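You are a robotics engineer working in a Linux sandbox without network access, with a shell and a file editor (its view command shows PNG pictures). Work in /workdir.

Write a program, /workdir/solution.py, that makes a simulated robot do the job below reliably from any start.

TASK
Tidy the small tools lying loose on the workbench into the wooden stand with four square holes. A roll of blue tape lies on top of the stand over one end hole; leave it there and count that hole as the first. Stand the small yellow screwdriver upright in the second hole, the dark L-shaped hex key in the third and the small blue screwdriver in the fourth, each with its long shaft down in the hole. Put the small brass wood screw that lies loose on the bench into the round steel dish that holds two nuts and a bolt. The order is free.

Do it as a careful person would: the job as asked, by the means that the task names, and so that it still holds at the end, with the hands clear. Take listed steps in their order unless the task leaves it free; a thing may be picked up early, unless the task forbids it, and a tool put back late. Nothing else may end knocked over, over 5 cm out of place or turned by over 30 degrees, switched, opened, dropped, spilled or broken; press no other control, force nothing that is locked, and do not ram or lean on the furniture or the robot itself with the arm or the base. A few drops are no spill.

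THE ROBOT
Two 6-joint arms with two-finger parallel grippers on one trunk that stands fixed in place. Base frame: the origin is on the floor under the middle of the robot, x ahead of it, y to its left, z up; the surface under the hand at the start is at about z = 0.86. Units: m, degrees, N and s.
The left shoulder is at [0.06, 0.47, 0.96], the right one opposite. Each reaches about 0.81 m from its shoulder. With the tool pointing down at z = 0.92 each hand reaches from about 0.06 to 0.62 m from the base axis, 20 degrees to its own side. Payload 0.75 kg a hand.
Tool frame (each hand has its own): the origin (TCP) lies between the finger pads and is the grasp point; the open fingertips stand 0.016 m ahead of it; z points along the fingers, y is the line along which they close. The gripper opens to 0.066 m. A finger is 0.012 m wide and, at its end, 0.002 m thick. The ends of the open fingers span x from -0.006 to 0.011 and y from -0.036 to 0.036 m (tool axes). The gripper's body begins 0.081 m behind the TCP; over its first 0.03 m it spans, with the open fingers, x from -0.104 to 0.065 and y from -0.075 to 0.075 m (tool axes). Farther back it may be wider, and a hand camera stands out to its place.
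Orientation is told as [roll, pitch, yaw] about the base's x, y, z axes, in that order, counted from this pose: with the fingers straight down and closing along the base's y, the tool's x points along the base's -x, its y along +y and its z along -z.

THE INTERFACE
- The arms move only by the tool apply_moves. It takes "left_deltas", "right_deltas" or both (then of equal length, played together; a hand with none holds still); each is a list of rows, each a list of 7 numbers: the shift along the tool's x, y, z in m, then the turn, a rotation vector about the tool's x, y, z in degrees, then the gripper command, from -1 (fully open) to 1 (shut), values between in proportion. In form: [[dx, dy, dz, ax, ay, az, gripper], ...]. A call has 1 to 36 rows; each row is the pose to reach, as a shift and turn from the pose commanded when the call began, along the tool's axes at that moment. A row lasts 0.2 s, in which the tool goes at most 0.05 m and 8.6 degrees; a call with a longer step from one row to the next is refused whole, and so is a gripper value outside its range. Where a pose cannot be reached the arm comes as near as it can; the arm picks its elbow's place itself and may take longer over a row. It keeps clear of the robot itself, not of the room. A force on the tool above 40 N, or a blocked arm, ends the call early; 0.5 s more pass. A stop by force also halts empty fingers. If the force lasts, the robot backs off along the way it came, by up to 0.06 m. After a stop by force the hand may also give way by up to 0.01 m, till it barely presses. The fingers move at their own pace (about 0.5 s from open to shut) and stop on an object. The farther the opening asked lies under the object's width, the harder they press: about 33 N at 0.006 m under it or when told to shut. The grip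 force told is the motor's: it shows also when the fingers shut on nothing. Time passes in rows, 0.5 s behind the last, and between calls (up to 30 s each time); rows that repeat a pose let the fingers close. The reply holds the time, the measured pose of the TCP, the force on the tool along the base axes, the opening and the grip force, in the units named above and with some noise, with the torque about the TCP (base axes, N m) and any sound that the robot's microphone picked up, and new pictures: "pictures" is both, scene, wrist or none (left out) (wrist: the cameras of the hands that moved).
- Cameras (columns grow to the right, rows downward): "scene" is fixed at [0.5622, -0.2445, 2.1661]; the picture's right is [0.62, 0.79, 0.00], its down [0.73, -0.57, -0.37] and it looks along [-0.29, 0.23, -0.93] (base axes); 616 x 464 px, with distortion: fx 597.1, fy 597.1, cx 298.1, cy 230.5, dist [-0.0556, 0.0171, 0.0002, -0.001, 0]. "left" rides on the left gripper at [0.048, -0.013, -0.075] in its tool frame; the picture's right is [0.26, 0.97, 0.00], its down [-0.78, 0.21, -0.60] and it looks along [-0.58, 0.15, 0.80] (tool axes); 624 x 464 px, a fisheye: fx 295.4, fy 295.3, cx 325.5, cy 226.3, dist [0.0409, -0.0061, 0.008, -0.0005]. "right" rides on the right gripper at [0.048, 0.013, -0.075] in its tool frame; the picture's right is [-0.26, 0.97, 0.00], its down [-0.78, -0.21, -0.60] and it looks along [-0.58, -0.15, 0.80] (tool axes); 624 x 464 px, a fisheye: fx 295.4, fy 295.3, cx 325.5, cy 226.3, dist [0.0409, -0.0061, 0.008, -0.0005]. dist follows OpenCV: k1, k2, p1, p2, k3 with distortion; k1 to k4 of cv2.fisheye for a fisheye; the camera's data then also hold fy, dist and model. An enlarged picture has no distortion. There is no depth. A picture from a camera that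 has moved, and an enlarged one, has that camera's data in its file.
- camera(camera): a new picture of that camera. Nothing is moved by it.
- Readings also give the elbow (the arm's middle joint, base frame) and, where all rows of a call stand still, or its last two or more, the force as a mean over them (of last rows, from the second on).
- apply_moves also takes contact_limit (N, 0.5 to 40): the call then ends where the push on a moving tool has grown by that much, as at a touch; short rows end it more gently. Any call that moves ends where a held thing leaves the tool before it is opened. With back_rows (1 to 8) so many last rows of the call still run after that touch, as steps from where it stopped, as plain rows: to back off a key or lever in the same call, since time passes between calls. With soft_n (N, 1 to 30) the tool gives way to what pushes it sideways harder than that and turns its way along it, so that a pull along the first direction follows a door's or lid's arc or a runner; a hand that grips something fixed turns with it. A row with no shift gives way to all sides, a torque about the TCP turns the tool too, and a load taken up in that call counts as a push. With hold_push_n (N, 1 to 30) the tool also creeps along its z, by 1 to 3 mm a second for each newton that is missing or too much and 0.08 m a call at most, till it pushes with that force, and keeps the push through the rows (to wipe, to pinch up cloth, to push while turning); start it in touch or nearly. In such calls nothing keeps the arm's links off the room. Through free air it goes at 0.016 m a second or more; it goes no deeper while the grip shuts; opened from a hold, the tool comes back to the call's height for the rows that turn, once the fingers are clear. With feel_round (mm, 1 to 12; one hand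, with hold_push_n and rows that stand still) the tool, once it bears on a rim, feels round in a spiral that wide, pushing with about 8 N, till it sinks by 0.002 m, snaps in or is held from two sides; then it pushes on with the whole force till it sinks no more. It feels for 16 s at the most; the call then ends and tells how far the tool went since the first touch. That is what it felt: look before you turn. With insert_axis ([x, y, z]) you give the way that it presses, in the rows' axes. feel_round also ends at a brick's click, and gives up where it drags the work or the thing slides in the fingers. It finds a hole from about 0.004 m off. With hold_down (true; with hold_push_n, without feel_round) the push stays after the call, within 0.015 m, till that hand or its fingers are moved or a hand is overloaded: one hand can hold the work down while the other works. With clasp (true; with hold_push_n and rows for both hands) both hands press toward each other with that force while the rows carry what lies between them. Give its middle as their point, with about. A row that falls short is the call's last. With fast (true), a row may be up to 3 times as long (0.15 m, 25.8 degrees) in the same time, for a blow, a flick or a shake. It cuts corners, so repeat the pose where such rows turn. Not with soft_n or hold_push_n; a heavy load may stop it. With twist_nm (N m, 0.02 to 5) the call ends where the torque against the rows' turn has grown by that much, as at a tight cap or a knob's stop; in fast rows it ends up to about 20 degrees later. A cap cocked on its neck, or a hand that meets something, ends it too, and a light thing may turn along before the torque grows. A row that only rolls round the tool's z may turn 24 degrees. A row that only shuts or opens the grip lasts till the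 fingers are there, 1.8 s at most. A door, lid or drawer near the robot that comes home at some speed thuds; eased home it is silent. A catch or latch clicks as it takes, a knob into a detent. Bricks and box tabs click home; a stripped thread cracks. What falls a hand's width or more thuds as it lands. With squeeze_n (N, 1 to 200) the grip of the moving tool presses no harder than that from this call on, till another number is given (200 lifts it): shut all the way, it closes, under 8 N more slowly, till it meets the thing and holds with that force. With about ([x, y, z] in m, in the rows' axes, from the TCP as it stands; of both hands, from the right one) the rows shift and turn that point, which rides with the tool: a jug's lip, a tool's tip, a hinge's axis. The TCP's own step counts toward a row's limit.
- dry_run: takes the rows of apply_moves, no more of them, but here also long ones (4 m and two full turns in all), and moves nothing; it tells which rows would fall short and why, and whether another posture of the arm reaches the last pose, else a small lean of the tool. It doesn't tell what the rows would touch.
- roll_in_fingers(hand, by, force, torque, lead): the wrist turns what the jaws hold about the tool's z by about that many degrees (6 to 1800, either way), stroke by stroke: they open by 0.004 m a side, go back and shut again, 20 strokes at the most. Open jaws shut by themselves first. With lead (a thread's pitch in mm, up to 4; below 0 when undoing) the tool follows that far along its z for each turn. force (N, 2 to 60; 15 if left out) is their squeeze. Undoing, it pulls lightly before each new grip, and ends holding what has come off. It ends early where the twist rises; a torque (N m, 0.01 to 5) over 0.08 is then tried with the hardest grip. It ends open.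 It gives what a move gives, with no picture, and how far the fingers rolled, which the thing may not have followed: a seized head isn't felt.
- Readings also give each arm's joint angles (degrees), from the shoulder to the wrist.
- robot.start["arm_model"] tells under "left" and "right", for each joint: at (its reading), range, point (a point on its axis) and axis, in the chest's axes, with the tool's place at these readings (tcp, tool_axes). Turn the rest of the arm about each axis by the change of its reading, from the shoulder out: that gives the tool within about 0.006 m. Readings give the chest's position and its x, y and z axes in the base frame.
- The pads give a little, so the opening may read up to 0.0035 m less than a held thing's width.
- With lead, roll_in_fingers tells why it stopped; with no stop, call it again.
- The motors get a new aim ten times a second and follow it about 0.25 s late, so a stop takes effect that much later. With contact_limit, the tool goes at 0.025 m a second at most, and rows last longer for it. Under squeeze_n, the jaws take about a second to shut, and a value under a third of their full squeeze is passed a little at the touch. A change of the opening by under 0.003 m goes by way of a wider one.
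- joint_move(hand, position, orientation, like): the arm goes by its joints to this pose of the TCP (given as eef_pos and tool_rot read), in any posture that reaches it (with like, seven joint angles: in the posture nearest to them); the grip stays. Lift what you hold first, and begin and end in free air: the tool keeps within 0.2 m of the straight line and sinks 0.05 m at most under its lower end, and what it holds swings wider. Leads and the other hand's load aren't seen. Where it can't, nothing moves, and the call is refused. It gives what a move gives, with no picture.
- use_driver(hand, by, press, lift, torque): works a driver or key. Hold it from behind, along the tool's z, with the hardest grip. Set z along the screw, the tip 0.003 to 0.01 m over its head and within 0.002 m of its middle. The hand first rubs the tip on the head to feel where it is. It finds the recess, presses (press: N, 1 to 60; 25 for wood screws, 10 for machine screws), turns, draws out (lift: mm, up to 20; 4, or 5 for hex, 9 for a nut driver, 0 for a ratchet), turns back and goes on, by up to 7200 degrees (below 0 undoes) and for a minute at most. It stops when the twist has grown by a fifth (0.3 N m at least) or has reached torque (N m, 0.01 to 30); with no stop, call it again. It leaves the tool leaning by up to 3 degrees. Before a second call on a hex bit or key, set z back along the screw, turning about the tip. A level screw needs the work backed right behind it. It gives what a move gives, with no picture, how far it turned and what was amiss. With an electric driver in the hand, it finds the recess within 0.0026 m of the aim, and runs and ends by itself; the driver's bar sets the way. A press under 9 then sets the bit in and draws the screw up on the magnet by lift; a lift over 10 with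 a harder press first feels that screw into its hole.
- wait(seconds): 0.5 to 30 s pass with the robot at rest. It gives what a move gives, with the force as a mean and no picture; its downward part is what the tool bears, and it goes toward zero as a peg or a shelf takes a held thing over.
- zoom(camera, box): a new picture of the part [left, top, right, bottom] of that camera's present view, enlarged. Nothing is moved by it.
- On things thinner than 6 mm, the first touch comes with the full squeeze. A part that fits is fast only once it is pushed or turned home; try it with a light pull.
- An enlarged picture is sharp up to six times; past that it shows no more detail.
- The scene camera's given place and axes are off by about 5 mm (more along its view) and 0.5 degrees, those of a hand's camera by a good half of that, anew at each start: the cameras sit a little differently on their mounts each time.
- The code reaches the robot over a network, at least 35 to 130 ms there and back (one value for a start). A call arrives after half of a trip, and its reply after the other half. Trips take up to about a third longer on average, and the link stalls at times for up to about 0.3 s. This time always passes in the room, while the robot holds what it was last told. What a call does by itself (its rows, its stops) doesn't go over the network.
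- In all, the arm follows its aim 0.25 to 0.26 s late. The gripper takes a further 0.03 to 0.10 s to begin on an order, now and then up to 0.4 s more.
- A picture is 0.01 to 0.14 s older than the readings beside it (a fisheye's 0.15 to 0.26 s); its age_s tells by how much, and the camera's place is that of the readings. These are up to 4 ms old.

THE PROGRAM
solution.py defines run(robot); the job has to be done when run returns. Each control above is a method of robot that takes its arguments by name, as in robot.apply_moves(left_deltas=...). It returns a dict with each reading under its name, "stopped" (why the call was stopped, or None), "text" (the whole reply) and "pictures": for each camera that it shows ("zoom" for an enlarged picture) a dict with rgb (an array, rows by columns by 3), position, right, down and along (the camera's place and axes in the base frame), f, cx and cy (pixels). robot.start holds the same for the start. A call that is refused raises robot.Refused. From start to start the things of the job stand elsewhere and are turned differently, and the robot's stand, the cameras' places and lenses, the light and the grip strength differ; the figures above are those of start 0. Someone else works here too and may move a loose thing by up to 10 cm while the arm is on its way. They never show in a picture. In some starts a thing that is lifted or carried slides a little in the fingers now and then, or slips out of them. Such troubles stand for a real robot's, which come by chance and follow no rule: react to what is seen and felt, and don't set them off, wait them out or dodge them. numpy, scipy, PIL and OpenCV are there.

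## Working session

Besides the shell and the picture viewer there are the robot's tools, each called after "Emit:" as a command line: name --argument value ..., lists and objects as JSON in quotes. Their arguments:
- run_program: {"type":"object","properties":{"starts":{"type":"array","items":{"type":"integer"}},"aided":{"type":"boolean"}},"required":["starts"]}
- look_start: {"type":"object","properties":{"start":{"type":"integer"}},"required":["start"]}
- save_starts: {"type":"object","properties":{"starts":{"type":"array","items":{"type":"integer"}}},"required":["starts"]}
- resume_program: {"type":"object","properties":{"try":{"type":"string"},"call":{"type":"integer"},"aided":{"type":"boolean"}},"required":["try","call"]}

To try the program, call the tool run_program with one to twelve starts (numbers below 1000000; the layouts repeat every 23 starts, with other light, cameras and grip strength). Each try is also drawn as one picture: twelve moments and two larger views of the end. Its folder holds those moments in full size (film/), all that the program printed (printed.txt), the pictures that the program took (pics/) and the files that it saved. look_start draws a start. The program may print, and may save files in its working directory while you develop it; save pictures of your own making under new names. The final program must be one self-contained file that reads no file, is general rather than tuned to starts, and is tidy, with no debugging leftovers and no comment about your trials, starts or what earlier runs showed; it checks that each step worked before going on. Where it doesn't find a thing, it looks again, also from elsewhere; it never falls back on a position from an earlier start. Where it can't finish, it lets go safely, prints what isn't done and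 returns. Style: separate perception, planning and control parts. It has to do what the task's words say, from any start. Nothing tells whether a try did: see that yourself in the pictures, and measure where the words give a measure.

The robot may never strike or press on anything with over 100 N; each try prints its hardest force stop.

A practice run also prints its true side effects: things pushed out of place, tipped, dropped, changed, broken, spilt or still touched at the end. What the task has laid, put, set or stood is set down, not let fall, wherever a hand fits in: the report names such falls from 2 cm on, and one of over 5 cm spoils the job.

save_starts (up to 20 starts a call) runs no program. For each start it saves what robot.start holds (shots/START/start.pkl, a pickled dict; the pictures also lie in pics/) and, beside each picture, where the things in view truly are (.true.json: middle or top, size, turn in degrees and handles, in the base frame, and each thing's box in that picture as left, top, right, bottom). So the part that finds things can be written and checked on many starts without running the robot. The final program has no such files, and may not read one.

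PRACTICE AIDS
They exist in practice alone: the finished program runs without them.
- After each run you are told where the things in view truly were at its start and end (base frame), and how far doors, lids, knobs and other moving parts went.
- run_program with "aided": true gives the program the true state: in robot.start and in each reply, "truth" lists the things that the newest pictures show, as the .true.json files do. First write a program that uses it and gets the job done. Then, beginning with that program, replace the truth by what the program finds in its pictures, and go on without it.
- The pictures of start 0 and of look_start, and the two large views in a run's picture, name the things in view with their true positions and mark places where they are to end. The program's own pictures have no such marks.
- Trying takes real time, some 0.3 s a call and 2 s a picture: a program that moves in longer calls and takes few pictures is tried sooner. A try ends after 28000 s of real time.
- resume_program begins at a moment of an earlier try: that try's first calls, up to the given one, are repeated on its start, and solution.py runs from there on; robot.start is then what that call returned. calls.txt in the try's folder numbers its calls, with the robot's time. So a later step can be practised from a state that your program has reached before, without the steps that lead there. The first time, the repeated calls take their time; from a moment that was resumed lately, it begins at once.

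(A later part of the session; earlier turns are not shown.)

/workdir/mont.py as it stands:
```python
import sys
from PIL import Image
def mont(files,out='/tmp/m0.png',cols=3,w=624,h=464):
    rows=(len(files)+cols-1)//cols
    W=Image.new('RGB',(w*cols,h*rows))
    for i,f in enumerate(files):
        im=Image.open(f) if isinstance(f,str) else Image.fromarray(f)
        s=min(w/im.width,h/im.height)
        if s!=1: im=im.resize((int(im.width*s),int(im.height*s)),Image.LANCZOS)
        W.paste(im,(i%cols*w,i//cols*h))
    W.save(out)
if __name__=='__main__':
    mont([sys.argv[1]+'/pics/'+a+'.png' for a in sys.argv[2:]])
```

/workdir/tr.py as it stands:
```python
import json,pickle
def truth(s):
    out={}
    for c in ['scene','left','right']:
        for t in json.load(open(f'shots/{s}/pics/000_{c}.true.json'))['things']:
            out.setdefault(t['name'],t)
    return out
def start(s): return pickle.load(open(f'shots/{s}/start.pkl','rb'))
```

View /tmp/m0.png

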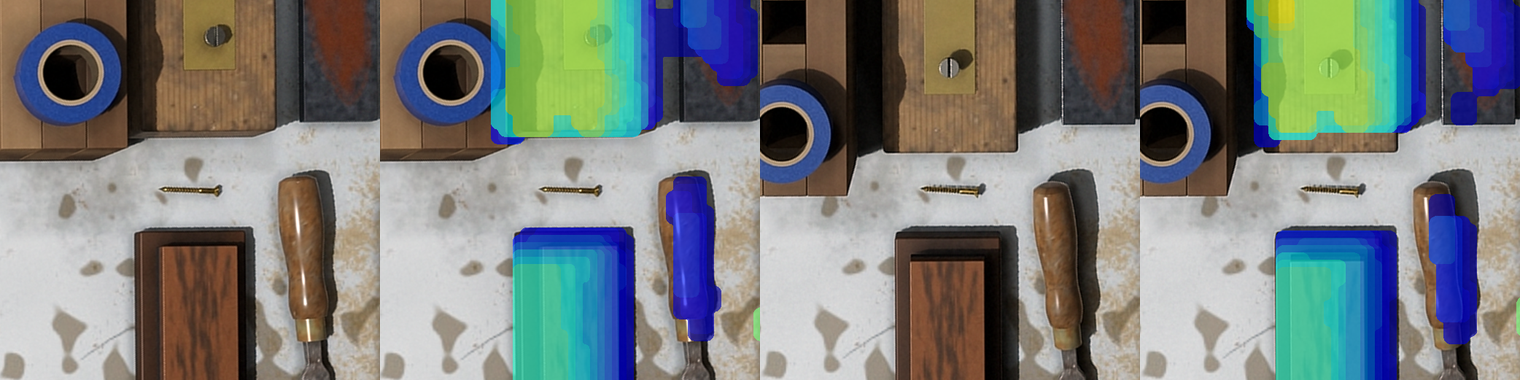

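```bash
cd /workdir && wc -l src/*.py && cat src/e_planning.py
```

```text
  232 src/a_geometry.py
  205 src/b_calibration.py
  518 src/c_detection.py
  335 src/e_planning.py
  228 src/f_control.py
  390 src/g_job.py
 1908 total


# ======================================================================================
# Planning
# ======================================================================================

HOVER, LIFT, ENTRY = 0.045, 0.06, 0.025
CLUTTER_EXCESS = 0.004  # by which the space that the cameras cannot see through is wider than the things in it
PAD = np.array([0.004, 0.0, 0.011])


@dataclass
class Grasp:
    """A way to hold a thing: held is its frame in the tool's frame, grip the distance of the pads from its butt."""

    hand: str
    kind: Kind
    held: np.ndarray
    grip: float
    opening: float
    cost: float = 0.0

    def tool(self, frame):
        """The tool's pose when the thing has this frame."""
        return frame @ inverse(self.held)

    def load(self):
        """The held thing as spheres in the tool's frame."""
        centres, radii = spheres_of(self.kind)
        return place(self.held, centres), radii


def spheres_of(kind):
    along = np.linspace(kind.radius / 2, kind.length - 0.002, int(kind.length / 0.006))
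    radii = np.where(along < max(kind.handle, 0.004), kind.radius, kind.shaft_width / 2)
    return np.outer(along, [1, 0, 0]), radii


def make_grasp(hand, kind, grip, tilt, way, lean, opening):
    """Fingers that tilt toward the tip and lean to a side, with their ends just at the bench."""
    rotation = turn([np.radians(lean), 0, 0]) @ attitude(0, tilt, 0) @ np.diag([way, way, 1])
    half = kind.radius + 0.003
    ends = np.array([(x, y, 0.016) for x in (-0.002, 0.01) for y in (-half, half)]) @ rotation.T
    height = -kind.radius - ends[:, 2].min()
    position = [grip - (rotation @ PAD)[0], -height * np.tan(np.radians(lean)), height]
    return Grasp(hand, kind, inverse(pose(rotation, position)), grip, opening)


def upright(kind, tip, azimuth):
    """The frame of a thing that hangs tip down from a hand that points along the azimuth."""
    return pose(np.column_stack([-UP, np.cross(heading(azimuth), UP), -heading(azimuth)]), tip + kind.length * UP)


def deepest(grasp, mouth, azimuth):
    """How far the tip goes into a hole before it is at the bottom or the fingers are at the stand."""
    tool = grasp.tool(upright(grasp.kind, mouth, azimuth))
    points = place(tool, FINGER) - mouth
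    away = np.hypot(points[:, 0], points[:, 1])
    return min(HOLE_DEPTH - 0.001, (points[:, 2] - 0.004 - 0.12 * away)[away < STAND_HALF_WIDTH + 0.01].min())


def release_opening(kind):
    return 0.04 if kind.handle else 0.026


def withdrawal(tool):
    """The poses by which an open hand leaves a standing tool."""
    return [shifted(tool, 0.008 * UP - 0.01 * tool[:3, 2]), shifted(tool, 0.02 * UP - 0.055 * tool[:3, 2])]


def block_distance(*excesses):
    """The distance from a box or a cylinder, given by how far points lie beyond each of its bounds."""
    excesses = np.array(excesses)
    return np.linalg.norm(np.maximum(excesses, 0), axis=0) + np.minimum(excesses.max(0), 0)


def post_distance(points, middle, radius, top):
    return block_distance(np.linalg.norm(points[:, :2] - middle[:2], axis=1) - radius, points[:, 2] - top)


def fixture_distance(scene, points, into_dish=False):
    """The distance of points from the stand with all that is on it, and from the dish."""
    x, y, z = place(inverse(scene.stand), points).T
    distances = [block_distance(np.abs(x - 1.5 * HOLE_PITCH) - 1.5 * HOLE_PITCH - STAND_END,
                                np.abs(y) - STAND_HALF_WIDTH, z),
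                 post_distance(points, scene.stand[:3, 3], TAPE_RADIUS, TAPE_TOP)]
    distances += [post_distance(points, hole_middle(scene.stand, number), 0.028,
                                STAND_TOP - HOLE_DEPTH + kind.length + 0.002)
                  for kind, number in HOLE_NUMBERS.items() if kind in scene.stowed]
    if scene.dish is not None and into_dish:
        radius = np.linalg.norm(points[:, :2] - scene.dish[:2], axis=1)
        distances.append(block_distance(radius - DISH_RADIUS, DISH_FLOOR_RADIUS - radius, points[:, 2] - DISH_RIM))
    elif scene.dish is not None:
        distances.append(post_distance(points, scene.dish, DISH_RADIUS + 0.002, DISH_RIM))
    return np.min(distances, axis=0)


@lru_cache(maxsize=None)
def hand_spheres(opening):
    ends = np.vstack(fingers(opening))
    return np.vstack([ends, PALM]), np.concatenate([np.full(len(ends), 0.001), np.full(len(PALM), 0.005)])


class Planner:
    """Finds grasps, postures and routes that the arms can reach and that keep clear of the scene."""

    def __init__(self, calibration, scene=None):
        self.chains, self.scene = calibration.chains, scene
        self.mounts = {hand: calibration.mount(hand) for hand in SIDE}

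    def reach(self, hand, tool):
        """Joint angles for a pose, away from the limits and from a stretched elbow or wrist, or None."""
        joints = self.chains[hand].solve(tool)
        if joints is None or joints[2] < np.radians(22) or joints[4] < np.radians(18):
            return None
        low, high = self.chains[hand].limits.T
        return joints if np.all((joints > low + 0.06) & (joints < high - 0.06)) else None

    def body(self, hand, joints, opening, load=None):
        """An arm with its hand and what that holds, as centres and radii of spheres."""
        tool, points, _ = self.chains[hand].forward(joints)
        parts = [hand_spheres(round(opening, 3))] + ([load] if load else [])
        parts = [(place(tool, centres), radii) for centres, radii in parts]
        for start, end, count in ((points[1], points[2], 8), (points[2], points[4], 9),
                                  (points[4], place(tool, [0, 0, -0.14]), 2)):
            parts.append((np.linspace(start, end, count + 1)[1:], np.full(count, 0.05)))
        return np.vstack([part[0] for part in parts]), np.concatenate([part[1] for part in parts])

    def distance(self, points, ignore=None, into_dish=False):
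        """The distance of points from all that stands or lies on the bench."""
        if self.scene is None:
            return points[:, 2] - TAPE_TOP
        distances = [fixture_distance(self.scene, points, into_dish),
                     self.scene.clutter.distance(points) + CLUTTER_EXCESS]
        for kind, frame in self.scene.lying.items():
            if kind is not ignore:
                x, y, z = place(inverse(frame), points).T
                distances.append(block_distance(np.abs(x - kind.length / 2) - kind.length / 2,
                                                np.hypot(y, z) - kind.radius))
        return np.min(distances, axis=0)

    def clearance(self, hand, joints, opening, load=None, other=None, touching=False, **options):
        """The least gap between an arm and the scene, the arms' feet and the other arm's spheres."""
        centres, radii = self.body(hand, joints, opening, load)
        gaps = [self.distance(centres, **options) - radii]
        over_bench = centres[:, 2] - radii - BENCH_Z
        gaps.append(over_bench[2 * len(FINGER):2 * len(FINGER) + len(PALM)] if touching else over_bench)
        gaps += [post_distance(centres[radii < 0.05], chain.points[1], 0.075, 1.02) for chain in self.chains.values()]
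        if other is not None:
            mine, theirs = radii > 0.001, other[1] > 0.001
            mine[::7] = theirs[::7] = True
            gaps.append(cdist(centres[mine], other[0][theirs]) - radii[mine, None] - other[1][theirs] - 0.02)
        return min(each.min() for each in gaps)

    def along(self, hand, poses, opening, **options):
        """The least clearance on straight lines through poses; very low if the arm cannot follow them."""
        route = [self.reach(hand, tool) for tool in poses]
        if any(joints is None for joints in route) or np.abs(np.diff(route, axis=0)).max(initial=0) > 1.2:
            return -1.0
        route += [(one + other) / 2 for one, other in zip(route, route[1:])]
        return min(self.clearance(hand, joints, opening, **options) for joints in route)

    def route(self, hand, start, goal, opening, **options):
        """Joint angles to pass on the way to a goal, the goal last, or None. The shoulder lifts the arm over things."""
        def gap_at(joints):
            return self.clearance(hand, joints, opening, **options)

        def is_free(one, other, needed):
            count = int(np.abs(other - one).max() / 0.06) + 2
            return all(gap_at(joints) > needed for joints in np.linspace(one, other, count))

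        def raised(joints):
            needed, lowest = min(gap_at(joints) - 0.003, 0.01), self.chains[hand].limits[1, 0] + 0.06
            lifts = [joints - np.radians([0, lift, fold, 0, 0, 0])
                     for lift, fold in ((0, 0), (5, 0), (10, 0), (17, 0), (25, 0), (0, 12), (0, 25), (12, 25))]
            return [via for via in lifts if via[1] > lowest and via[2] > 0.25 and is_free(joints, via, needed)]

        ways = sorted(itertools.product(raised(start), raised(goal)),
                      key=lambda way: np.abs(way[0] - start).sum() + np.abs(way[1] - goal).sum())
        for needed, (first, last) in itertools.product((0.022, 0.008), ways):
            if min(gap_at(first), gap_at(last)) > needed and is_free(first, last, needed):
                return [first, last, goal]
        return None

    def grasps(self, kind, frame, tilts, grips):
        """The ways to take a lying thing, the best first. Only a thick handle may be taken with leaning fingers."""
        found = []
        leans, openings = ((0, -12, 12), (0.04, 0.03)) if kind.handle else ((0,), (0.024, 0.018, 0.014))
        for hand, grip, tilt, way, lean in itertools.product(SIDE, grips, tilts, (1, -1), leans):
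            for opening in openings:
                grasp = make_grasp(hand, kind, grip, tilt, way, lean, opening)
                tool = grasp.tool(frame)
                room = self.along(hand, [tool, shifted(tool, LIFT * UP)], opening, touching=True, ignore=kind)
                if room > 0.003:
                    grasp.cost = (abs(tilt - tilts[0]) / 10 + grips.index(grip) + abs(lean) / 4 + 0.4 * (way < 0)
                                  + openings.index(opening) + 400 * max(0.012 - room, 0) + self.strain(hand, tool))
                    found.append(grasp)
                if not -0.01 < room < 0.01:
                    break
        return sorted(found, key=lambda grasp: grasp.cost)

    def strain(self, hand, tool):
        """A cost for postures near a stretched elbow, a straight wrist or the end of a turn."""
        joints = np.degrees(self.reach(hand, tool))
        return max(50 - joints[2], 0) / 20 + max(40 - joints[4], 0) / 15 + max(abs(joints[5]) - 150, 0) / 15

    def insertion(self, grasp):
        """The cost and the azimuth of the best way to stand a held tool in its hole, or None."""
        mouth, found = hole_middle(self.scene.stand, HOLE_NUMBERS[grasp.kind]), []
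        square = wrap(2 * bearing(self.scene.stand) + np.pi) / 2
        for skew in np.radians([0, -12, 12, -24, 24, -36, 36]):
            azimuth = square + skew
            high, low = [grasp.tool(upright(grasp.kind, mouth + height * UP, azimuth))
                         for height in (ENTRY + 0.01, -deepest(grasp, mouth, azimuth))]
            poses = [high, low, *withdrawal(low)]
            if self.along(grasp.hand, poses, release_opening(grasp.kind), ignore=grasp.kind) > 0.002:
                found.append((3 * abs(skew) + max(self.strain(grasp.hand, tool) for tool in poses), azimuth))
        return min(found, default=None)

    def stowing_grasp(self, kind, frame):
        """The best grasp with which a lying thing can go straight to its place, or None."""
        tilts = (0, 10, -10, 20, -20) if kind is SCREW else (30, 24, 18, 36) if kind.handle else (33, 29, 25, 21)
        best = None
        for grasp in self.grasps(kind, frame, tilts, kind.grip_places):
            if best is not None and grasp.cost >= best.cost:
                break
            ending = self.dish_spot(grasp, frame) if kind is SCREW else self.insertion(grasp)
            if ending is not None:
                grasp.cost += ending[0]
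                best = grasp if best is None or grasp.cost < best.cost else best
        return best

    def dish_spot(self, grasp, frame, contents=()):
        """The cost and the frame of the best place for the held screw on the dish's floor, or None."""
        dish, contents, spots = self.scene.dish[:2], np.reshape(contents, (-1, 3))[:, :2], []
        footprint = ([(x, 0, 0) for x in np.linspace(0, SCREW.length, 6)]
                     + [(grasp.grip, y, 0) for y in (-0.012, -0.006, 0.006, 0.012)])
        offsets = np.arange(-0.036, 0.037, 0.006) if len(contents) else [0.0]
        for x, y, angle in itertools.product(offsets, offsets, np.radians(range(0, 360, 20))):
            middle = np.array([*(dish + (x, y)), DISH_FLOOR + SCREW.radius + 0.002])
            spot = level_frame(middle - heading(angle) * SCREW.length / 2, angle)
            covered = place(spot, footprint)[:, :2]
            to_wall = DISH_FLOOR_RADIUS - np.linalg.norm(covered - dish, axis=1).max()
            crowding = np.sqrt(np.exp(-(cdist(covered, contents) / 0.007) ** 2).sum())
            swing = abs(wrap(angle - bearing(frame)))
            spots.append((0.6 * crowding + 200 * max(0.013 - to_wall, 0) + 0.1 * swing, spot))
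        for cost, spot in sorted(spots, key=lambda entry: entry[0]):
            tool = grasp.tool(spot)
            if self.along(grasp.hand, [tool, shifted(tool, LIFT * UP)], 0.016, ignore=SCREW, into_dish=True) > 0.005:
                return cost + self.strain(grasp.hand, tool), spot
        return None

    def room_for(self, kind, frame):
        """How much room each part of a thing would have there. The bench's edge hems it in less than things do."""
        centres, radii = spheres_of(kind)
        points = place(frame, centres)
        return np.minimum(self.distance(points, ignore=kind) - radii,
                          2.5 * (points[:, 0] - np.polyval(self.scene.edge, points[:, 1]) - 0.008))

    def restaging(self, kind, frame):
        """A grasp and a free place on the bench from where the thing can then go to its place, or None."""
        grasps = self.grasps(kind, frame, (0, 12, -12, 24, -24), [share * kind.length for share in kind.balance])[:8]
        spots = []
        for y, inland, angle in itertools.product(np.arange(-0.39, 0.4, 0.03), (0.06, 0.08, 0.1, 0.13, 0.16),
                                                  np.radians(range(0, 360, 30))):
            middle = np.array([np.polyval(self.scene.edge, y) + inland, y, BENCH_Z + kind.radius])
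            spot = level_frame(middle - heading(angle) * kind.length / 2, angle)
            room = self.room_for(kind, spot).min()
            if room > 0.02:
                spots.append((np.linalg.norm(middle - middle_of(kind, frame)) + 5 * max(0.07 - room, 0)
                              + 0.03 * abs(wrap(angle - bearing(frame))), spot))
        for _, spot in sorted(spots, key=lambda entry: entry[0])[:150]:
            able = (grasp for grasp in grasps
                    if self.along(grasp.hand, [grasp.tool(spot), shifted(grasp.tool(spot), LIFT * UP)], grasp.opening,
                                  touching=True, ignore=kind) > 0.008)
            grasp = next(able, None)
            onward = grasp and self.stowing_grasp(kind, spot)
            if onward and onward.cost < 2:
                return grasp, spot
        return None

    def pushes(self, kind, frame):
        """Ways to push a thing toward the open, each as its worth, the point to push at and the shift."""
        def ease(shift):
            return np.minimum(self.room_for(kind, shifted(frame, shift)), 0.08)

        middle = kind.balance[0] * kind.length
        sideways = [([x, -side * kind.radius, 0], [0, side, 0]) for side in (-1, 1)
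                    for x in (middle, 0.15 * kind.length, 0.85 * kind.length)]
        endways = [([x, y, 0], [way, 0, 0]) for x, way in ((0, 1), (kind.length, -1)) for y in (0, -0.004, 0.004)]
        for spot, way in sideways + endways:
            shifts = [shift for shift in np.outer([0.025, 0.04, 0.06], frame[:3, :3] @ way)
                      if ease(shift).min() > min(ease(0).min() - 0.005, 0.02)]
            gains = [max((ease(steps * shift) - ease(0)).mean() / steps ** 2 for steps in (1, 2, 3, 4))
                     for shift in shifts]
            if max(gains, default=0) > 0.001:
                off_middle = 0.3 * abs(spot[0] - middle) if way[1] else 5 * abs(spot[1])
                yield max(gains) - off_middle, place(frame, spot), shifts[np.argmax(gains)]

    def sweep(self, kind, frame):
        """A hand, a pose of its shut fingers and a shift that push a hemmed-in thing into the open, or None."""
        found = []
        stances = itertools.product(SIDE, (0, 90, 180, 270), (0, -20, 20, 35), (0, -30, 30), (0.008, 0.013, 0.018))
        for (worth, spot, shift), stance in itertools.product(self.pushes(kind, frame), stances):
            hand, yaw, incline, lean, behind = stance
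            rotation = attitude(np.degrees(np.arctan2(shift[1], shift[0])), -incline, lean) @ turn(np.radians(yaw) * UP)
            ends = np.array([(x, y, 0.016) for x in (-0.002, 0.01) for y in (-0.003, 0.003)]) @ rotation.T
            lowest = ends[ends[:, 2] < ends[:, 2].min() + 0.001].mean(0)
            tool = pose(rotation, spot - behind * unit(shift) - kind.radius * UP - lowest)
            if self.along(hand, [tool], 0.0, touching=True) < 0.0005:
                continue
            stroke = shift + (behind - 0.004) * unit(shift)
            poses = [shifted(tool, way) for way in (-HOVER * rotation[:, 2], 0, stroke, stroke + HOVER * UP)]
            room = self.along(hand, poses, 0.0, touching=True, ignore=kind)
            if room > 0.002:
                cost = 2 * max(0.01 - room, 0) - worth - 0.5 * behind + 0.0002 * (abs(incline) + abs(lean))
                found.append((cost, hand, tool, stroke))
        return min(found, key=lambda entry: entry[0])[1:] if found else None

    def lookouts(self, hand, holder, holder_tools, target):
        """Poses, the best first, that give a free hand's camera a side view of what the other holds at a target."""
        mount, found = self.mounts[hand], []
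        bodies = [self.body(holder, self.chains[holder].solve(tool), 0.04) for tool in holder_tools]
        other = np.vstack([body[0] for body in bodies]), np.concatenate([body[1] for body in bodies])
        standoffs = (0.26, 0.1), (0.32, 0.12), (0.38, 0.14)
        for azimuth, (away, rise), pitch in itertools.product(range(30, 121, 15), standoffs, (45, 30)):
            yaw = -SIDE[hand] * azimuth
            eye = target - away * heading(np.radians(yaw)) + rise * UP
            rotation = attitude(yaw, pitch, 0)
            tool = pose(rotation, eye - rotation @ mount[:3, 3])
            joints = self.reach(hand, tool)
            facing = abs(heading(np.radians(yaw)) @ holder_tools[0][:3, 1])
            if joints is not None and facing > 0.6 and self.clearance(hand, joints, FULL_OPENING, other=other) > 0.015:
                found.append((5 * (1 - facing) + 5 * away + (45 - pitch) / 30 + self.strain(hand, tool), tool))
        return [tool for _, tool in sorted(found, key=lambda entry: entry[0])]
```

```bash
cd /workdir && cat dev/w1.py && cat dev/t8.py && cat dev/u.py
```

```text
from u import *
ims=[]
for a in sys.argv[1:]:
    cal,ws,ov,sc=scene_of(a);f=sc.lying[SCREW];sc.lying={SCREW:f};sc.stowed=set(HOLE_NUMBERS);pl=Planner(cal,sc)
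    print(a,middle_of(SCREW,f),np.degrees(bearing(f)),np.degrees(cal.values[:6]))
    out=[]
    for grip,tilt,way in itertools.product((.016,.022),(0,10,-10,20,-20),(1,-1)):
        g=make_grasp('left',SCREW,grip,tilt,way,0,.014);t=g.tool(f);j=pl.reach('left',t)
        if j is None: continue
        c,r=pl.body('left',j,.014);d=sc.clutter.distance(c)+CLUTTER_EXCESS-r;e=fixture_distance(sc,c)-r
        out.append((min(d.min(),e.min()),grip,tilt,way,round(d.min()*1000,1),c[d.argmin()],round(e.min()*1000,1)))
    for o in sorted(out,key=lambda o:-o[0])[:2]: print('  ',*o[1:])
    S=Sheet.level(ov,middle_of(SCREW,f),.13,.0005);im=show(S);ims.append(im)
    rows,cols=S.seen.shape;P=S.points(np.dstack(np.meshgrid(np.arange(cols),np.arange(rows))))
    H=sum((sc.clutter.distance(P+[0,0,h])<0)*1. for h in np.arange(.001,.13,.005))*.005
    hm=cv2.applyColorMap(np.uint8(H/.13*255),cv2.COLORMAP_JET)[...,::-1];o=np.where(H[...,None]>0,.35*im+.65*hm,im).astype(np.uint8)
    ims.append(o)
mont(ims,cols=min(4,len(ims)),w=380,h=380)
from u import *
for run in sys.argv[1:]:
    cal,ws,ov,sc=scene_of(run);P=Planner(cal,sc);print(run)
    for kind in KINDS:
        t=time.time();fr=sc.lying[kind]
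        if g:=P.stowing_grasp(kind,fr): print(' ',kind.name,'grasp',g.hand,round(g.cost,1),g.held[:3,0],g.opening,end=' ')
        elif r:=P.restaging(kind,fr): g=r[0];print(' ',kind.name,'restage',g.hand,round(g.cost,1),g.held[:3,0],g.opening,g.grip,middle_of(kind,r[1]),end=' ')
        elif s:=P.sweep(kind,fr): print(' ',kind.name,'sweep',s[0],s[1][:3,2],s[2],end=' ')
        else: print(' ',kind.name,'NONE',end=' ')
        print(round(time.time()-t,1));sc.lying.pop(kind);sc.stowed.add(kind)
import sys,pickle,glob,time;sys.path[:0]=['/workdir/dev','/workdir']
import lib
from lib import *
from tr import *
from mont import mont
def V(d):
    v=View.__new__(View);v.__dict__.update(d);return v
def log(run):
    f=open(run+'/log.pkl','rb');out=[]
    while True:
        try: out.append(pickle.load(f))
        except Exception: return out
def views(run):
    return [(n,c,V({**d,'rgb':cv2.imdecode(d['rgb'],-1),'hidden':cv2.imdecode(d['hidden'],-1)}),j) for n,c,d,j in pickle.load(open(run+'/views.pkl','rb'))]
def show(S): return np.ascontiguousarray(np.clip(S.rgb*220,0,255).astype(np.uint8))
def world(run):
    """calibrated shots of the first survey, cached"""
    import os
    run=glob.glob('/workdir/runs/'+run)[0];vs=views(run);cal=Calibration(log(run)[0][2])
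    n=[k for k,c,v,j in vs if c=='scene'][0]+10;shots=[(c,v,j) for k,c,v,j in vs if k<n]
    if os.path.exists(run+'/cal.pkl'): val,cal.rise,cal.landmarks=pickle.load(open(run+'/cal.pkl','rb'));cal.adopt(val)
    else:
        d=lib.dbg;lib.dbg=lambda *a:0;cal.fit(shots);lib.dbg=d;pickle.dump((cal.values,cal.rise,cal.landmarks),open(run+'/cal.pkl','wb'))
    return cal,[v for c,v,j in shots if c!='scene'],[v for c,v,j in shots if c=='scene']
def scene_of(run):
    cal,ws,ov=world(run);d=lib.dbg;lib.dbg=lambda *a:0
    J=Job.__new__(Job);e=find_bench_edge(ov);J.scene=sc=Scene(find_stand(ov),find_dish(ov),e);sc.lying=find_lying(ov,KINDS,e,sc.decoys);sc.clutter=Clutter(ws+ov,cal.landmarks,e,J.is_known);lib.dbg=d
    return cal,ws,ov,sc
```

```bash
cd /workdir && cat src/g_job.py
```

```text
# ======================================================================================
# The job
# ======================================================================================

# Poses of the left hand as x, y, z, yaw, pitch and roll; the right hand takes their mirror images.
LOOKING_POSES = ((0.3, 0.17, 1.08, 0, 20, 0), (0.42, 0.17, 1.06, 0, 0, -10), (0.46, 0.2, 1.08, -50, 20, 0),
                 (0.46, 0.24, 1.07, 40, 10, -15), (0.4, 0.25, 1.12, 0, 35, 0), (0.36, 0.3, 1.04, -30, 30, 15),
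                 (0.52, 0.32, 1.06, -90, 10, 0), (0.5, 0.3, 1.1, -15, 15, 20), (0.3, 0.36, 1.1, -40, 20, -15),
                 (0.3, 0.26, 1.04, 20, 0, 0))
PARKING_POSE = (0.22, 0.68, 1.16, 50, 10, 0)
TRIES_PER_THING, TRIES_IN_A_ROW = 12, 4


def mirrored(hand, values):
    x, y, z, yaw, pitch, roll = values
    return pose(attitude(SIDE[hand] * yaw, pitch, SIDE[hand] * roll), [x, SIDE[hand] * y, z])


class Job:
    """The steps of the job, each checked before the next."""

    def __init__(self, robot):
        self.rig = Rig(robot)
        self.planner = Planner(self.rig.calibration)
        self.scene = None
        self.grasp = None
        self.taken = {}  # where each thing lay when it was last picked up

    # Moving

    def route(self, hand, tool):
        goal = self.rig.calibration.chains[hand].solve(tool)
        if goal is None:
            return None
        load = self.grasp.load() if self.grasp is not None and self.grasp.hand == hand else None
        other = self.planner.body(OTHER[hand], self.rig.joints(OTHER[hand]), FULL_OPENING)
        opening = max(self.rig.opening(hand), self.rig.arms[hand].opening)
        return self.planner.route(hand, self.rig.joints(hand), goal, opening, other=other, load=load)

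    def go(self, hand, *tools):
        """Takes a hand to the first of the poses to which there is a free route."""
        route = first_found(self.route(hand, tool) for tool in tools)
        if route is None:
            raise Mishap("no free route was found")
        self.rig.travel({hand: route})

    def rise(self, hand, height):
        self.rig.travel(self.rig.straight(hand, shifted(self.rig.tool(hand), height * UP)), 0.012)

    def withdraw(self, hand):
        for tool in withdrawal(self.rig.tool(hand)):
            self.rig.travel(self.rig.straight(hand, tool), 0.012)

    def park(self):
        for hand in sorted(SIDE, key=lambda hand: -SIDE[hand] * self.rig.tool(hand)[1, 3]):
            if gap(self.rig.tool(hand), mirrored(hand, PARKING_POSE))[0] > 0.06:
                self.go(hand, mirrored(hand, PARKING_POSE))

    # Looking

    def overview(self):
        """Enlarged views of the whole bench from the scene camera."""
        return [view for x in (0.31, 0.56) for y in (-0.45, -0.21, 0.03, 0.27, 0.51)
                for view in self.rig.zoom("scene", np.array([x, y, BENCH_Z]), np.array([0.14, 0.135, 0]))]

    def hand_shots(self):
        return [(hand, self.rig.look(hand), self.rig.joints(hand)) for hand in SIDE]

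    def get_to_know(self):
        """Looks at the bench from many sides, calibrates the arms and cameras on that and maps the scene."""
        rig = self.rig
        shots = self.hand_shots()
        for rise in (0, 0.03):
            for values in (*LOOKING_POSES, PARKING_POSE):
                rig.travel({hand: [rig.arms[hand].chain.solve(shifted(mirrored(hand, values), rise * UP))]
                            for hand in SIDE})
                if values != PARKING_POSE:
                    shots += self.hand_shots()
            overview = self.overview()
            if rig.calibration.fit(shots + [("scene", view, None) for view in overview]):
                break
        views = [view for _, view, _ in shots]
        stand, dish, edge = [first_found(map(find, [overview, *zip(views)]))
                             for find in (find_stand, find_dish, find_bench_edge)]
        if stand is None or edge is None:
            raise Mishap("the stand or the bench's edge was not found")
        self.scene = Scene(stand, dish, edge)
        self.scene.lying = find_lying(overview, KINDS, edge, self.scene.decoys)
        self.scene.clutter = Clutter(views + overview, rig.calibration.landmarks, edge, self.is_known)
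        self.planner = Planner(rig.calibration, self.scene)

    def is_known(self, spots):
        points = spots.reshape(-1, 3)
        known = fixture_distance(self.scene, points) < 0.012
        for kind, frame in self.scene.lying.items():
            known |= cdist(points, place(frame, spheres_of(kind)[0])).min(1) < kind.radius + 0.012
        return known.reshape(spots.shape[:-1])

    def survey(self):
        """Looks anew, with the arms out of the way, what is in its place and where the rest lies."""
        self.park()
        scene, overview = self.scene, self.overview()
        scene.dish = first_found([find_dish(overview), scene.dish])
        score, stand = refit_stand(overview, scene.stand, 0.012)
        dbg("restand", score, (stand - scene.stand)[:3, 3] * 1000)
        scene.stand = stand if score > 0.3 else first_found([find_stand(overview), scene.stand])
        shown = {kind for kind in self.taken if self.shows_in_place(kind)}
        scene.lying = find_lying(overview, set(KINDS) - shown, scene.edge, scene.decoys)
        scene.stowed = shown | (scene.stowed - set(scene.lying))

    def close_up(self, kind):
        """An enlarged view of the place where a thing belongs."""
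        if kind is SCREW:
            return self.rig.zoom("scene", self.scene.dish, np.array([0.08, 0.08, 0.03]))
        return self.rig.zoom("scene", hole_middle(self.scene.stand, HOLE_NUMBERS[kind]), 0.06)

    def shows_in_place(self, kind):
        views = self.close_up(kind)
        return is_in_dish(views, self.scene.dish) if kind is SCREW else is_in_hole(views, self.scene.stand, kind)

    def search_with_hands(self, kind):
        """Looks for a thing that the scene camera does not show through the hands' cameras."""
        scene = self.scene
        for hand in SIDE:
            self.rig.arms[hand].opening = FULL_OPENING
            for values in LOOKING_POSES:
                self.go(hand, shifted(mirrored(hand, values), 0.04 * UP))
                scene.lying.update(find_lying([self.rig.look(hand)], [kind], scene.edge, dict(scene.decoys)))
                if kind in scene.lying:
                    return self.park()
            self.park()
        raise Mishap(f"the {kind.name} is nowhere to be seen")

    def sight(self, grasp, frame, aside):
        """The thing's frame, moved by up to so far aside to where the camera of the hand over it sees it."""
        score, seen = refit([self.rig.look(grasp.hand)], grasp.kind, frame, (0.006, aside), 3)
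        offset = place(inverse(frame), place(seen, [grasp.grip, 0, 0]))
        dbg("sight", score, offset * 1000 - [grasp.grip * 1000, 0, 0], np.degrees(wrap(bearing(seen) - bearing(frame))))
        if score < 0.25:
            raise Mishap(f"the {grasp.kind.name} is not where it was seen")
        return shifted(frame, offset[1] * frame[:3, 1])

    def measure_hold(self):
        """Lets the free hand's camera see how the thing sits in the fingers; tells how far its tip was off, or None."""
        grasp, tool = self.grasp, self.rig.tool(self.grasp.hand)
        frame, tip = tool @ grasp.held, [grasp.kind.length, 0, 0]
        half = np.array([0.04, 0.04, grasp.kind.length / 2 + 0.02])
        seen = first_found(refit_held(view, grasp.kind, frame, grasp.grip)
                           for view in self.rig.zoom(OTHER[grasp.hand], middle_of(grasp.kind, frame), half))
        if seen is None:
            return None
        grasp.held = inverse(tool) @ seen
        dbg("held", 1000 * (place(seen, tip) - place(frame, tip)))
        return np.linalg.norm(place(seen, tip) - place(frame, tip))

    def watch(self, holder_tools, target):
        """Takes the free hand to where its camera shows the held thing."""
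        hand = OTHER[self.grasp.hand]
        self.rig.arms[hand].opening = FULL_OPENING
        lookouts = self.planner.lookouts(hand, self.grasp.hand, holder_tools, target)
        for first in range(0, len(lookouts), 2)[:3]:
            self.go(hand, *lookouts[first:])
            self.check_hold()
            if self.measure_hold() is not None:
                return
        raise Mishap(f"the {self.grasp.kind.name} does not show in the fingers")

    # Handling

    def holds(self, grasp):
        width = 2 * grasp.kind.radius if grasp.kind.handle else grasp.kind.shaft_width
        return max(width - 0.011, 0.0005) < self.rig.opening(grasp.hand) < width + 0.005

    def check_hold(self):
        if not self.holds(self.grasp):
            raise Mishap(f"the {self.grasp.kind.name} slipped out of the fingers")

    def pick(self, grasp):
        rig, hand, kind = self.rig, grasp.hand, grasp.kind
        frame = self.scene.lying[kind]
        rig.arms[hand].opening = grasp.opening
        self.go(hand, shifted(grasp.tool(frame), HOVER * UP))
        for height, aside in ((HOVER, 0.008), (0.014, 0.002)):
            rig.settle(hand, shifted(grasp.tool(frame), height * UP))
            frame = self.sight(grasp, frame, aside)
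        rig.settle(hand, shifted(grasp.tool(frame), 0.012 * UP))
        rig.lower(hand, grasp.tool(frame), 0.003 if kind.handle else 0.007)
        if kind.handle:
            rig.come_off(hand)
        dbg("down", (rig.tool(hand) - grasp.tool(frame))[:3, 3] * 1000, rig.reply[hand + "_contact_force"])
        rig.grip(hand, 0.0)
        dbg("gripped", rig.opening(hand), (rig.tool(hand) - grasp.tool(frame))[:3, 3] * 1000)
        if not self.holds(grasp):
            raise Mishap(f"the fingers missed the {kind.name}")
        self.grasp, self.taken[kind] = grasp, self.scene.lying.pop(kind)
        self.rise(hand, LIFT)
        self.check_hold()

    def release(self, opening):
        hand, self.grasp = self.grasp.hand, None
        self.rig.grip(hand, min(self.rig.opening(hand) + 0.007, opening - 0.004))
        self.rig.grip(hand, opening)

    def carry_over(self, spot):
        self.go(self.grasp.hand, shifted(self.grasp.tool(spot), LIFT * UP))
        self.check_hold()

    def lay(self, spot, opening):
        """Sets the thing that is held over a spot down there and lifts the hand off."""
        hand, tool = self.grasp.hand, self.grasp.tool(spot)
        for height in (0.04, 0.014):
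            self.rig.settle(hand, shifted(tool, height * UP), 0.003)
            self.check_hold()
        self.rig.lower(hand, shifted(tool, 0.001 * UP))
        self.release(opening)
        self.rise(hand, LIFT)

    def lay_in_dish(self, spot):
        """Sets the held screw down at a spot in the dish, unless the hand's camera shows that the dish was moved."""
        self.carry_over(spot)
        dish = find_dish([self.rig.look(self.grasp.hand)])
        dbg("dish off", None if dish is None else 1000 * (dish - self.scene.dish))
        if dish is not None and np.linalg.norm(dish - self.scene.dish) > 0.012:
            raise Mishap("the dish is not where it was seen")
        self.lay(spot, 0.016)

    def sweep(self, hand, tool, shift):
        """Pushes a lying thing along the bench with shut fingers."""
        rig = self.rig
        rig.arms[hand].opening = 0.0
        self.go(hand, shifted(tool, -HOVER * tool[:3, 2]))
        for back in (HOVER, 0.015):
            rig.settle(hand, shifted(tool, -back * tool[:3, 2]))
        rig.lower(hand, tool, 0.007)
        start = rig.tool(hand)
        for share in (0.33, 0.67, 1.0):
            rig.travel(rig.straight(hand, shifted(start, share * shift)), 0.004)
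            dbg("swept", (rig.tool(hand) - start)[:3, 3] * 1000, rig.reply[hand + "_contact_force"])
        self.rise(hand, HOVER)

    def stand_up(self, heavy_side):
        """Brings the held tool over its hole, sets it straight under the other hand's eye and lowers it in.

        A tool that is heavier on one side is stood near the wall on that side, so that it cannot lean far.
        """
        rig, grasp = self.rig, self.grasp
        hand, kind = grasp.hand, grasp.kind
        mouth = hole_middle(self.scene.stand, HOLE_NUMBERS[kind])
        azimuth = self.planned(self.planner.insertion(grasp))

        def tool_at(height):
            return grasp.tool(upright(kind, mouth + height * UP, azimuth))

        self.go(hand, tool_at(ENTRY + 0.01))
        self.watch([tool_at(ENTRY), tool_at(-0.04)], mouth + 0.06 * UP)
        for _ in range(4):
            askew = gap(rig.tool(hand), tool_at(ENTRY))[1] > 4
            if askew:
                azimuth = self.planned(self.planner.insertion(grasp))
            rig.settle(hand, tool_at(ENTRY if askew else 0.012))
            self.check_hold()
            if (self.measure_hold() or 0) < 0.003 and not askew:
                break
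        for height in (0.012, -0.02):
            rig.settle(hand, tool_at(height), 0.002, 0.01)
        nook = upright(kind, mouth, azimuth)[:3, :3] @ [0, 0.008 * heavy_side, -0.005 * abs(heavy_side)]
        for aside in nook + 0.0045 * np.array([(0, 0, 0), (0, 0, 0), (0, 1, 0), (0, -1, 0), (1, 0, 0), (-1, 0, 0)]):
            if kind.handle:
                self.measure_hold()
            depth = deepest(grasp, mouth, azimuth)
            rig.settle(hand, shifted(tool_at(0.018 - depth), aside), 0.002, 0.01)
            rig.lower(hand, shifted(tool_at(-depth), aside))
            dbg("in", depth, (rig.tool(hand) - tool_at(-depth))[:3, 3] * 1000, rig.reply[hand + "_contact_force"])
            if not kind.handle or not self.holds(grasp) or rig.miss(hand, tool_at(-depth))[1] < 0.004:
                break
        self.release(release_opening(kind))
        self.withdraw(hand)

    @staticmethod
    def planned(result):
        """What the planner found, without its cost."""
        if result is None:
            raise Mishap("no way to go on is in reach")
        return result[1]

    def put_away(self, kind):
        """Takes a thing to its place, or at least to a spot from where that can be done."""
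        if kind is SCREW and self.scene.dish is None:
            raise Mishap("the dish was not found")
        if kind not in self.scene.lying:
            self.search_with_hands(kind)
        frame, planner = self.scene.lying[kind], self.planner
        if grasp := planner.stowing_grasp(kind, frame):
            dbg("grasp", kind.name, grasp.hand, grasp.cost, grasp.held[:3, 0], grasp.opening)
            if kind is SCREW:
                contents = dish_contents(self.close_up(kind), self.scene.dish)
                self.pick(grasp)
                self.lay_in_dish(self.planned(planner.dish_spot(grasp, frame, contents)))
            else:
                heavy_side = 0 if kind.handle else leg_side(self.rig.zoom("scene", frame[:3, 3], 0.05), frame)
                self.pick(grasp)
                self.stand_up(heavy_side)
            self.scene.stowed.add(kind)
        elif restaging := planner.restaging(kind, frame):
            grasp, spot = restaging
            dbg("restage", kind.name, grasp.hand, grasp.cost, middle_of(kind, spot), np.degrees(bearing(spot)))
            self.pick(grasp)
            self.carry_over(spot)
            self.lay(spot, grasp.opening)
        elif sweep := planner.sweep(kind, frame):
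            dbg("sweep", kind.name, sweep[0], sweep[1][:3, 2], sweep[2])
            self.sweep(*sweep)
        else:
            raise Mishap(f"no hand can get at the {kind.name}")

    def put_back(self):
        """Lays the held thing where it was taken from."""
        grasp = self.grasp
        tip = place(self.rig.tool(grasp.hand) @ grasp.held, [[grasp.kind.length, 0, 0]])
        if fixture_distance(self.scene, tip)[0] < 0.01:
            self.rise(grasp.hand, STAND_TOP + ENTRY - tip[0, 2])
        self.carry_over(self.taken[grasp.kind])
        self.lay(self.taken[grasp.kind], grasp.opening)

    def let_go(self):
        """Lowers the held thing as far as there is room under it and releases it."""
        rig, hand = self.rig, self.grasp.hand
        for _ in range(8):
            room = self.planner.clearance(hand, rig.joints(hand), rig.opening(hand), self.grasp.load())
            if room < 0.005 or not attempt(rig.nudge, hand, -0.8 * room):
                break
        self.release(self.grasp.opening)

    def recover(self):
        """After a mishap: sets down what is still held and takes the hands clear of things."""
        rig = self.rig
        for step in (self.put_back, self.put_back, self.let_go):
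            if self.grasp is not None and self.holds(self.grasp):
                attempt(step)
        self.grasp = None
        for hand in SIDE:
            if rig.arms[hand].opening == 0:
                rig.grip(hand, min(rig.opening(hand) + 0.008, FULL_OPENING))
            if self.planner.clearance(hand, rig.joints(hand), rig.opening(hand)) < 0.025:
                self.withdraw(hand)

    def persist(self, step):
        """Runs a step, after a mishap again; tells whether it went well in the end."""
        for _ in range(3):
            if attempt(step):
                return True
            attempt(self.recover)
        return False

    def tidy_up(self):
        """Works on the things in turn until all are in their places or have had their tries."""
        tries, informed = dict.fromkeys(KINDS, 0), self.persist(self.get_to_know)
        while informed and (waiting := [kind for kind in self.undone() if tries[kind] < TRIES_PER_THING]):
            kind = min(waiting, key=lambda kind: tries[kind] // TRIES_IN_A_ROW)
            tries[kind] += 1
            if not attempt(self.put_away, kind):
                attempt(self.recover)
            informed = self.persist(self.survey)

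    def undone(self):
        return [kind for kind in KINDS if self.scene is None or kind not in self.scene.stowed]


def first_found(results):
    return next((result for result in results if result is not None), None)


def attempt(step, *arguments):
    """Runs a step and tells whether it went well. Pictures or poses that cannot be worked with count as a mishap."""
    try:
        step(*arguments)
    except (Mishap, ValueError, LookupError, ArithmeticError, cv2.error) as mishap:
        dbg("TRACE", __import__("traceback").format_exc()) if not isinstance(mishap, Mishap) else 0
        print(f"Mishap: {mishap}.")
        return False
    return True


def run(robot):
    job = Job(robot)
    job.tidy_up()
    names = ", ".join(kind.name for kind in job.undone())
    print(f"Not put away: {names}." if names else "Everything is put away.")
```

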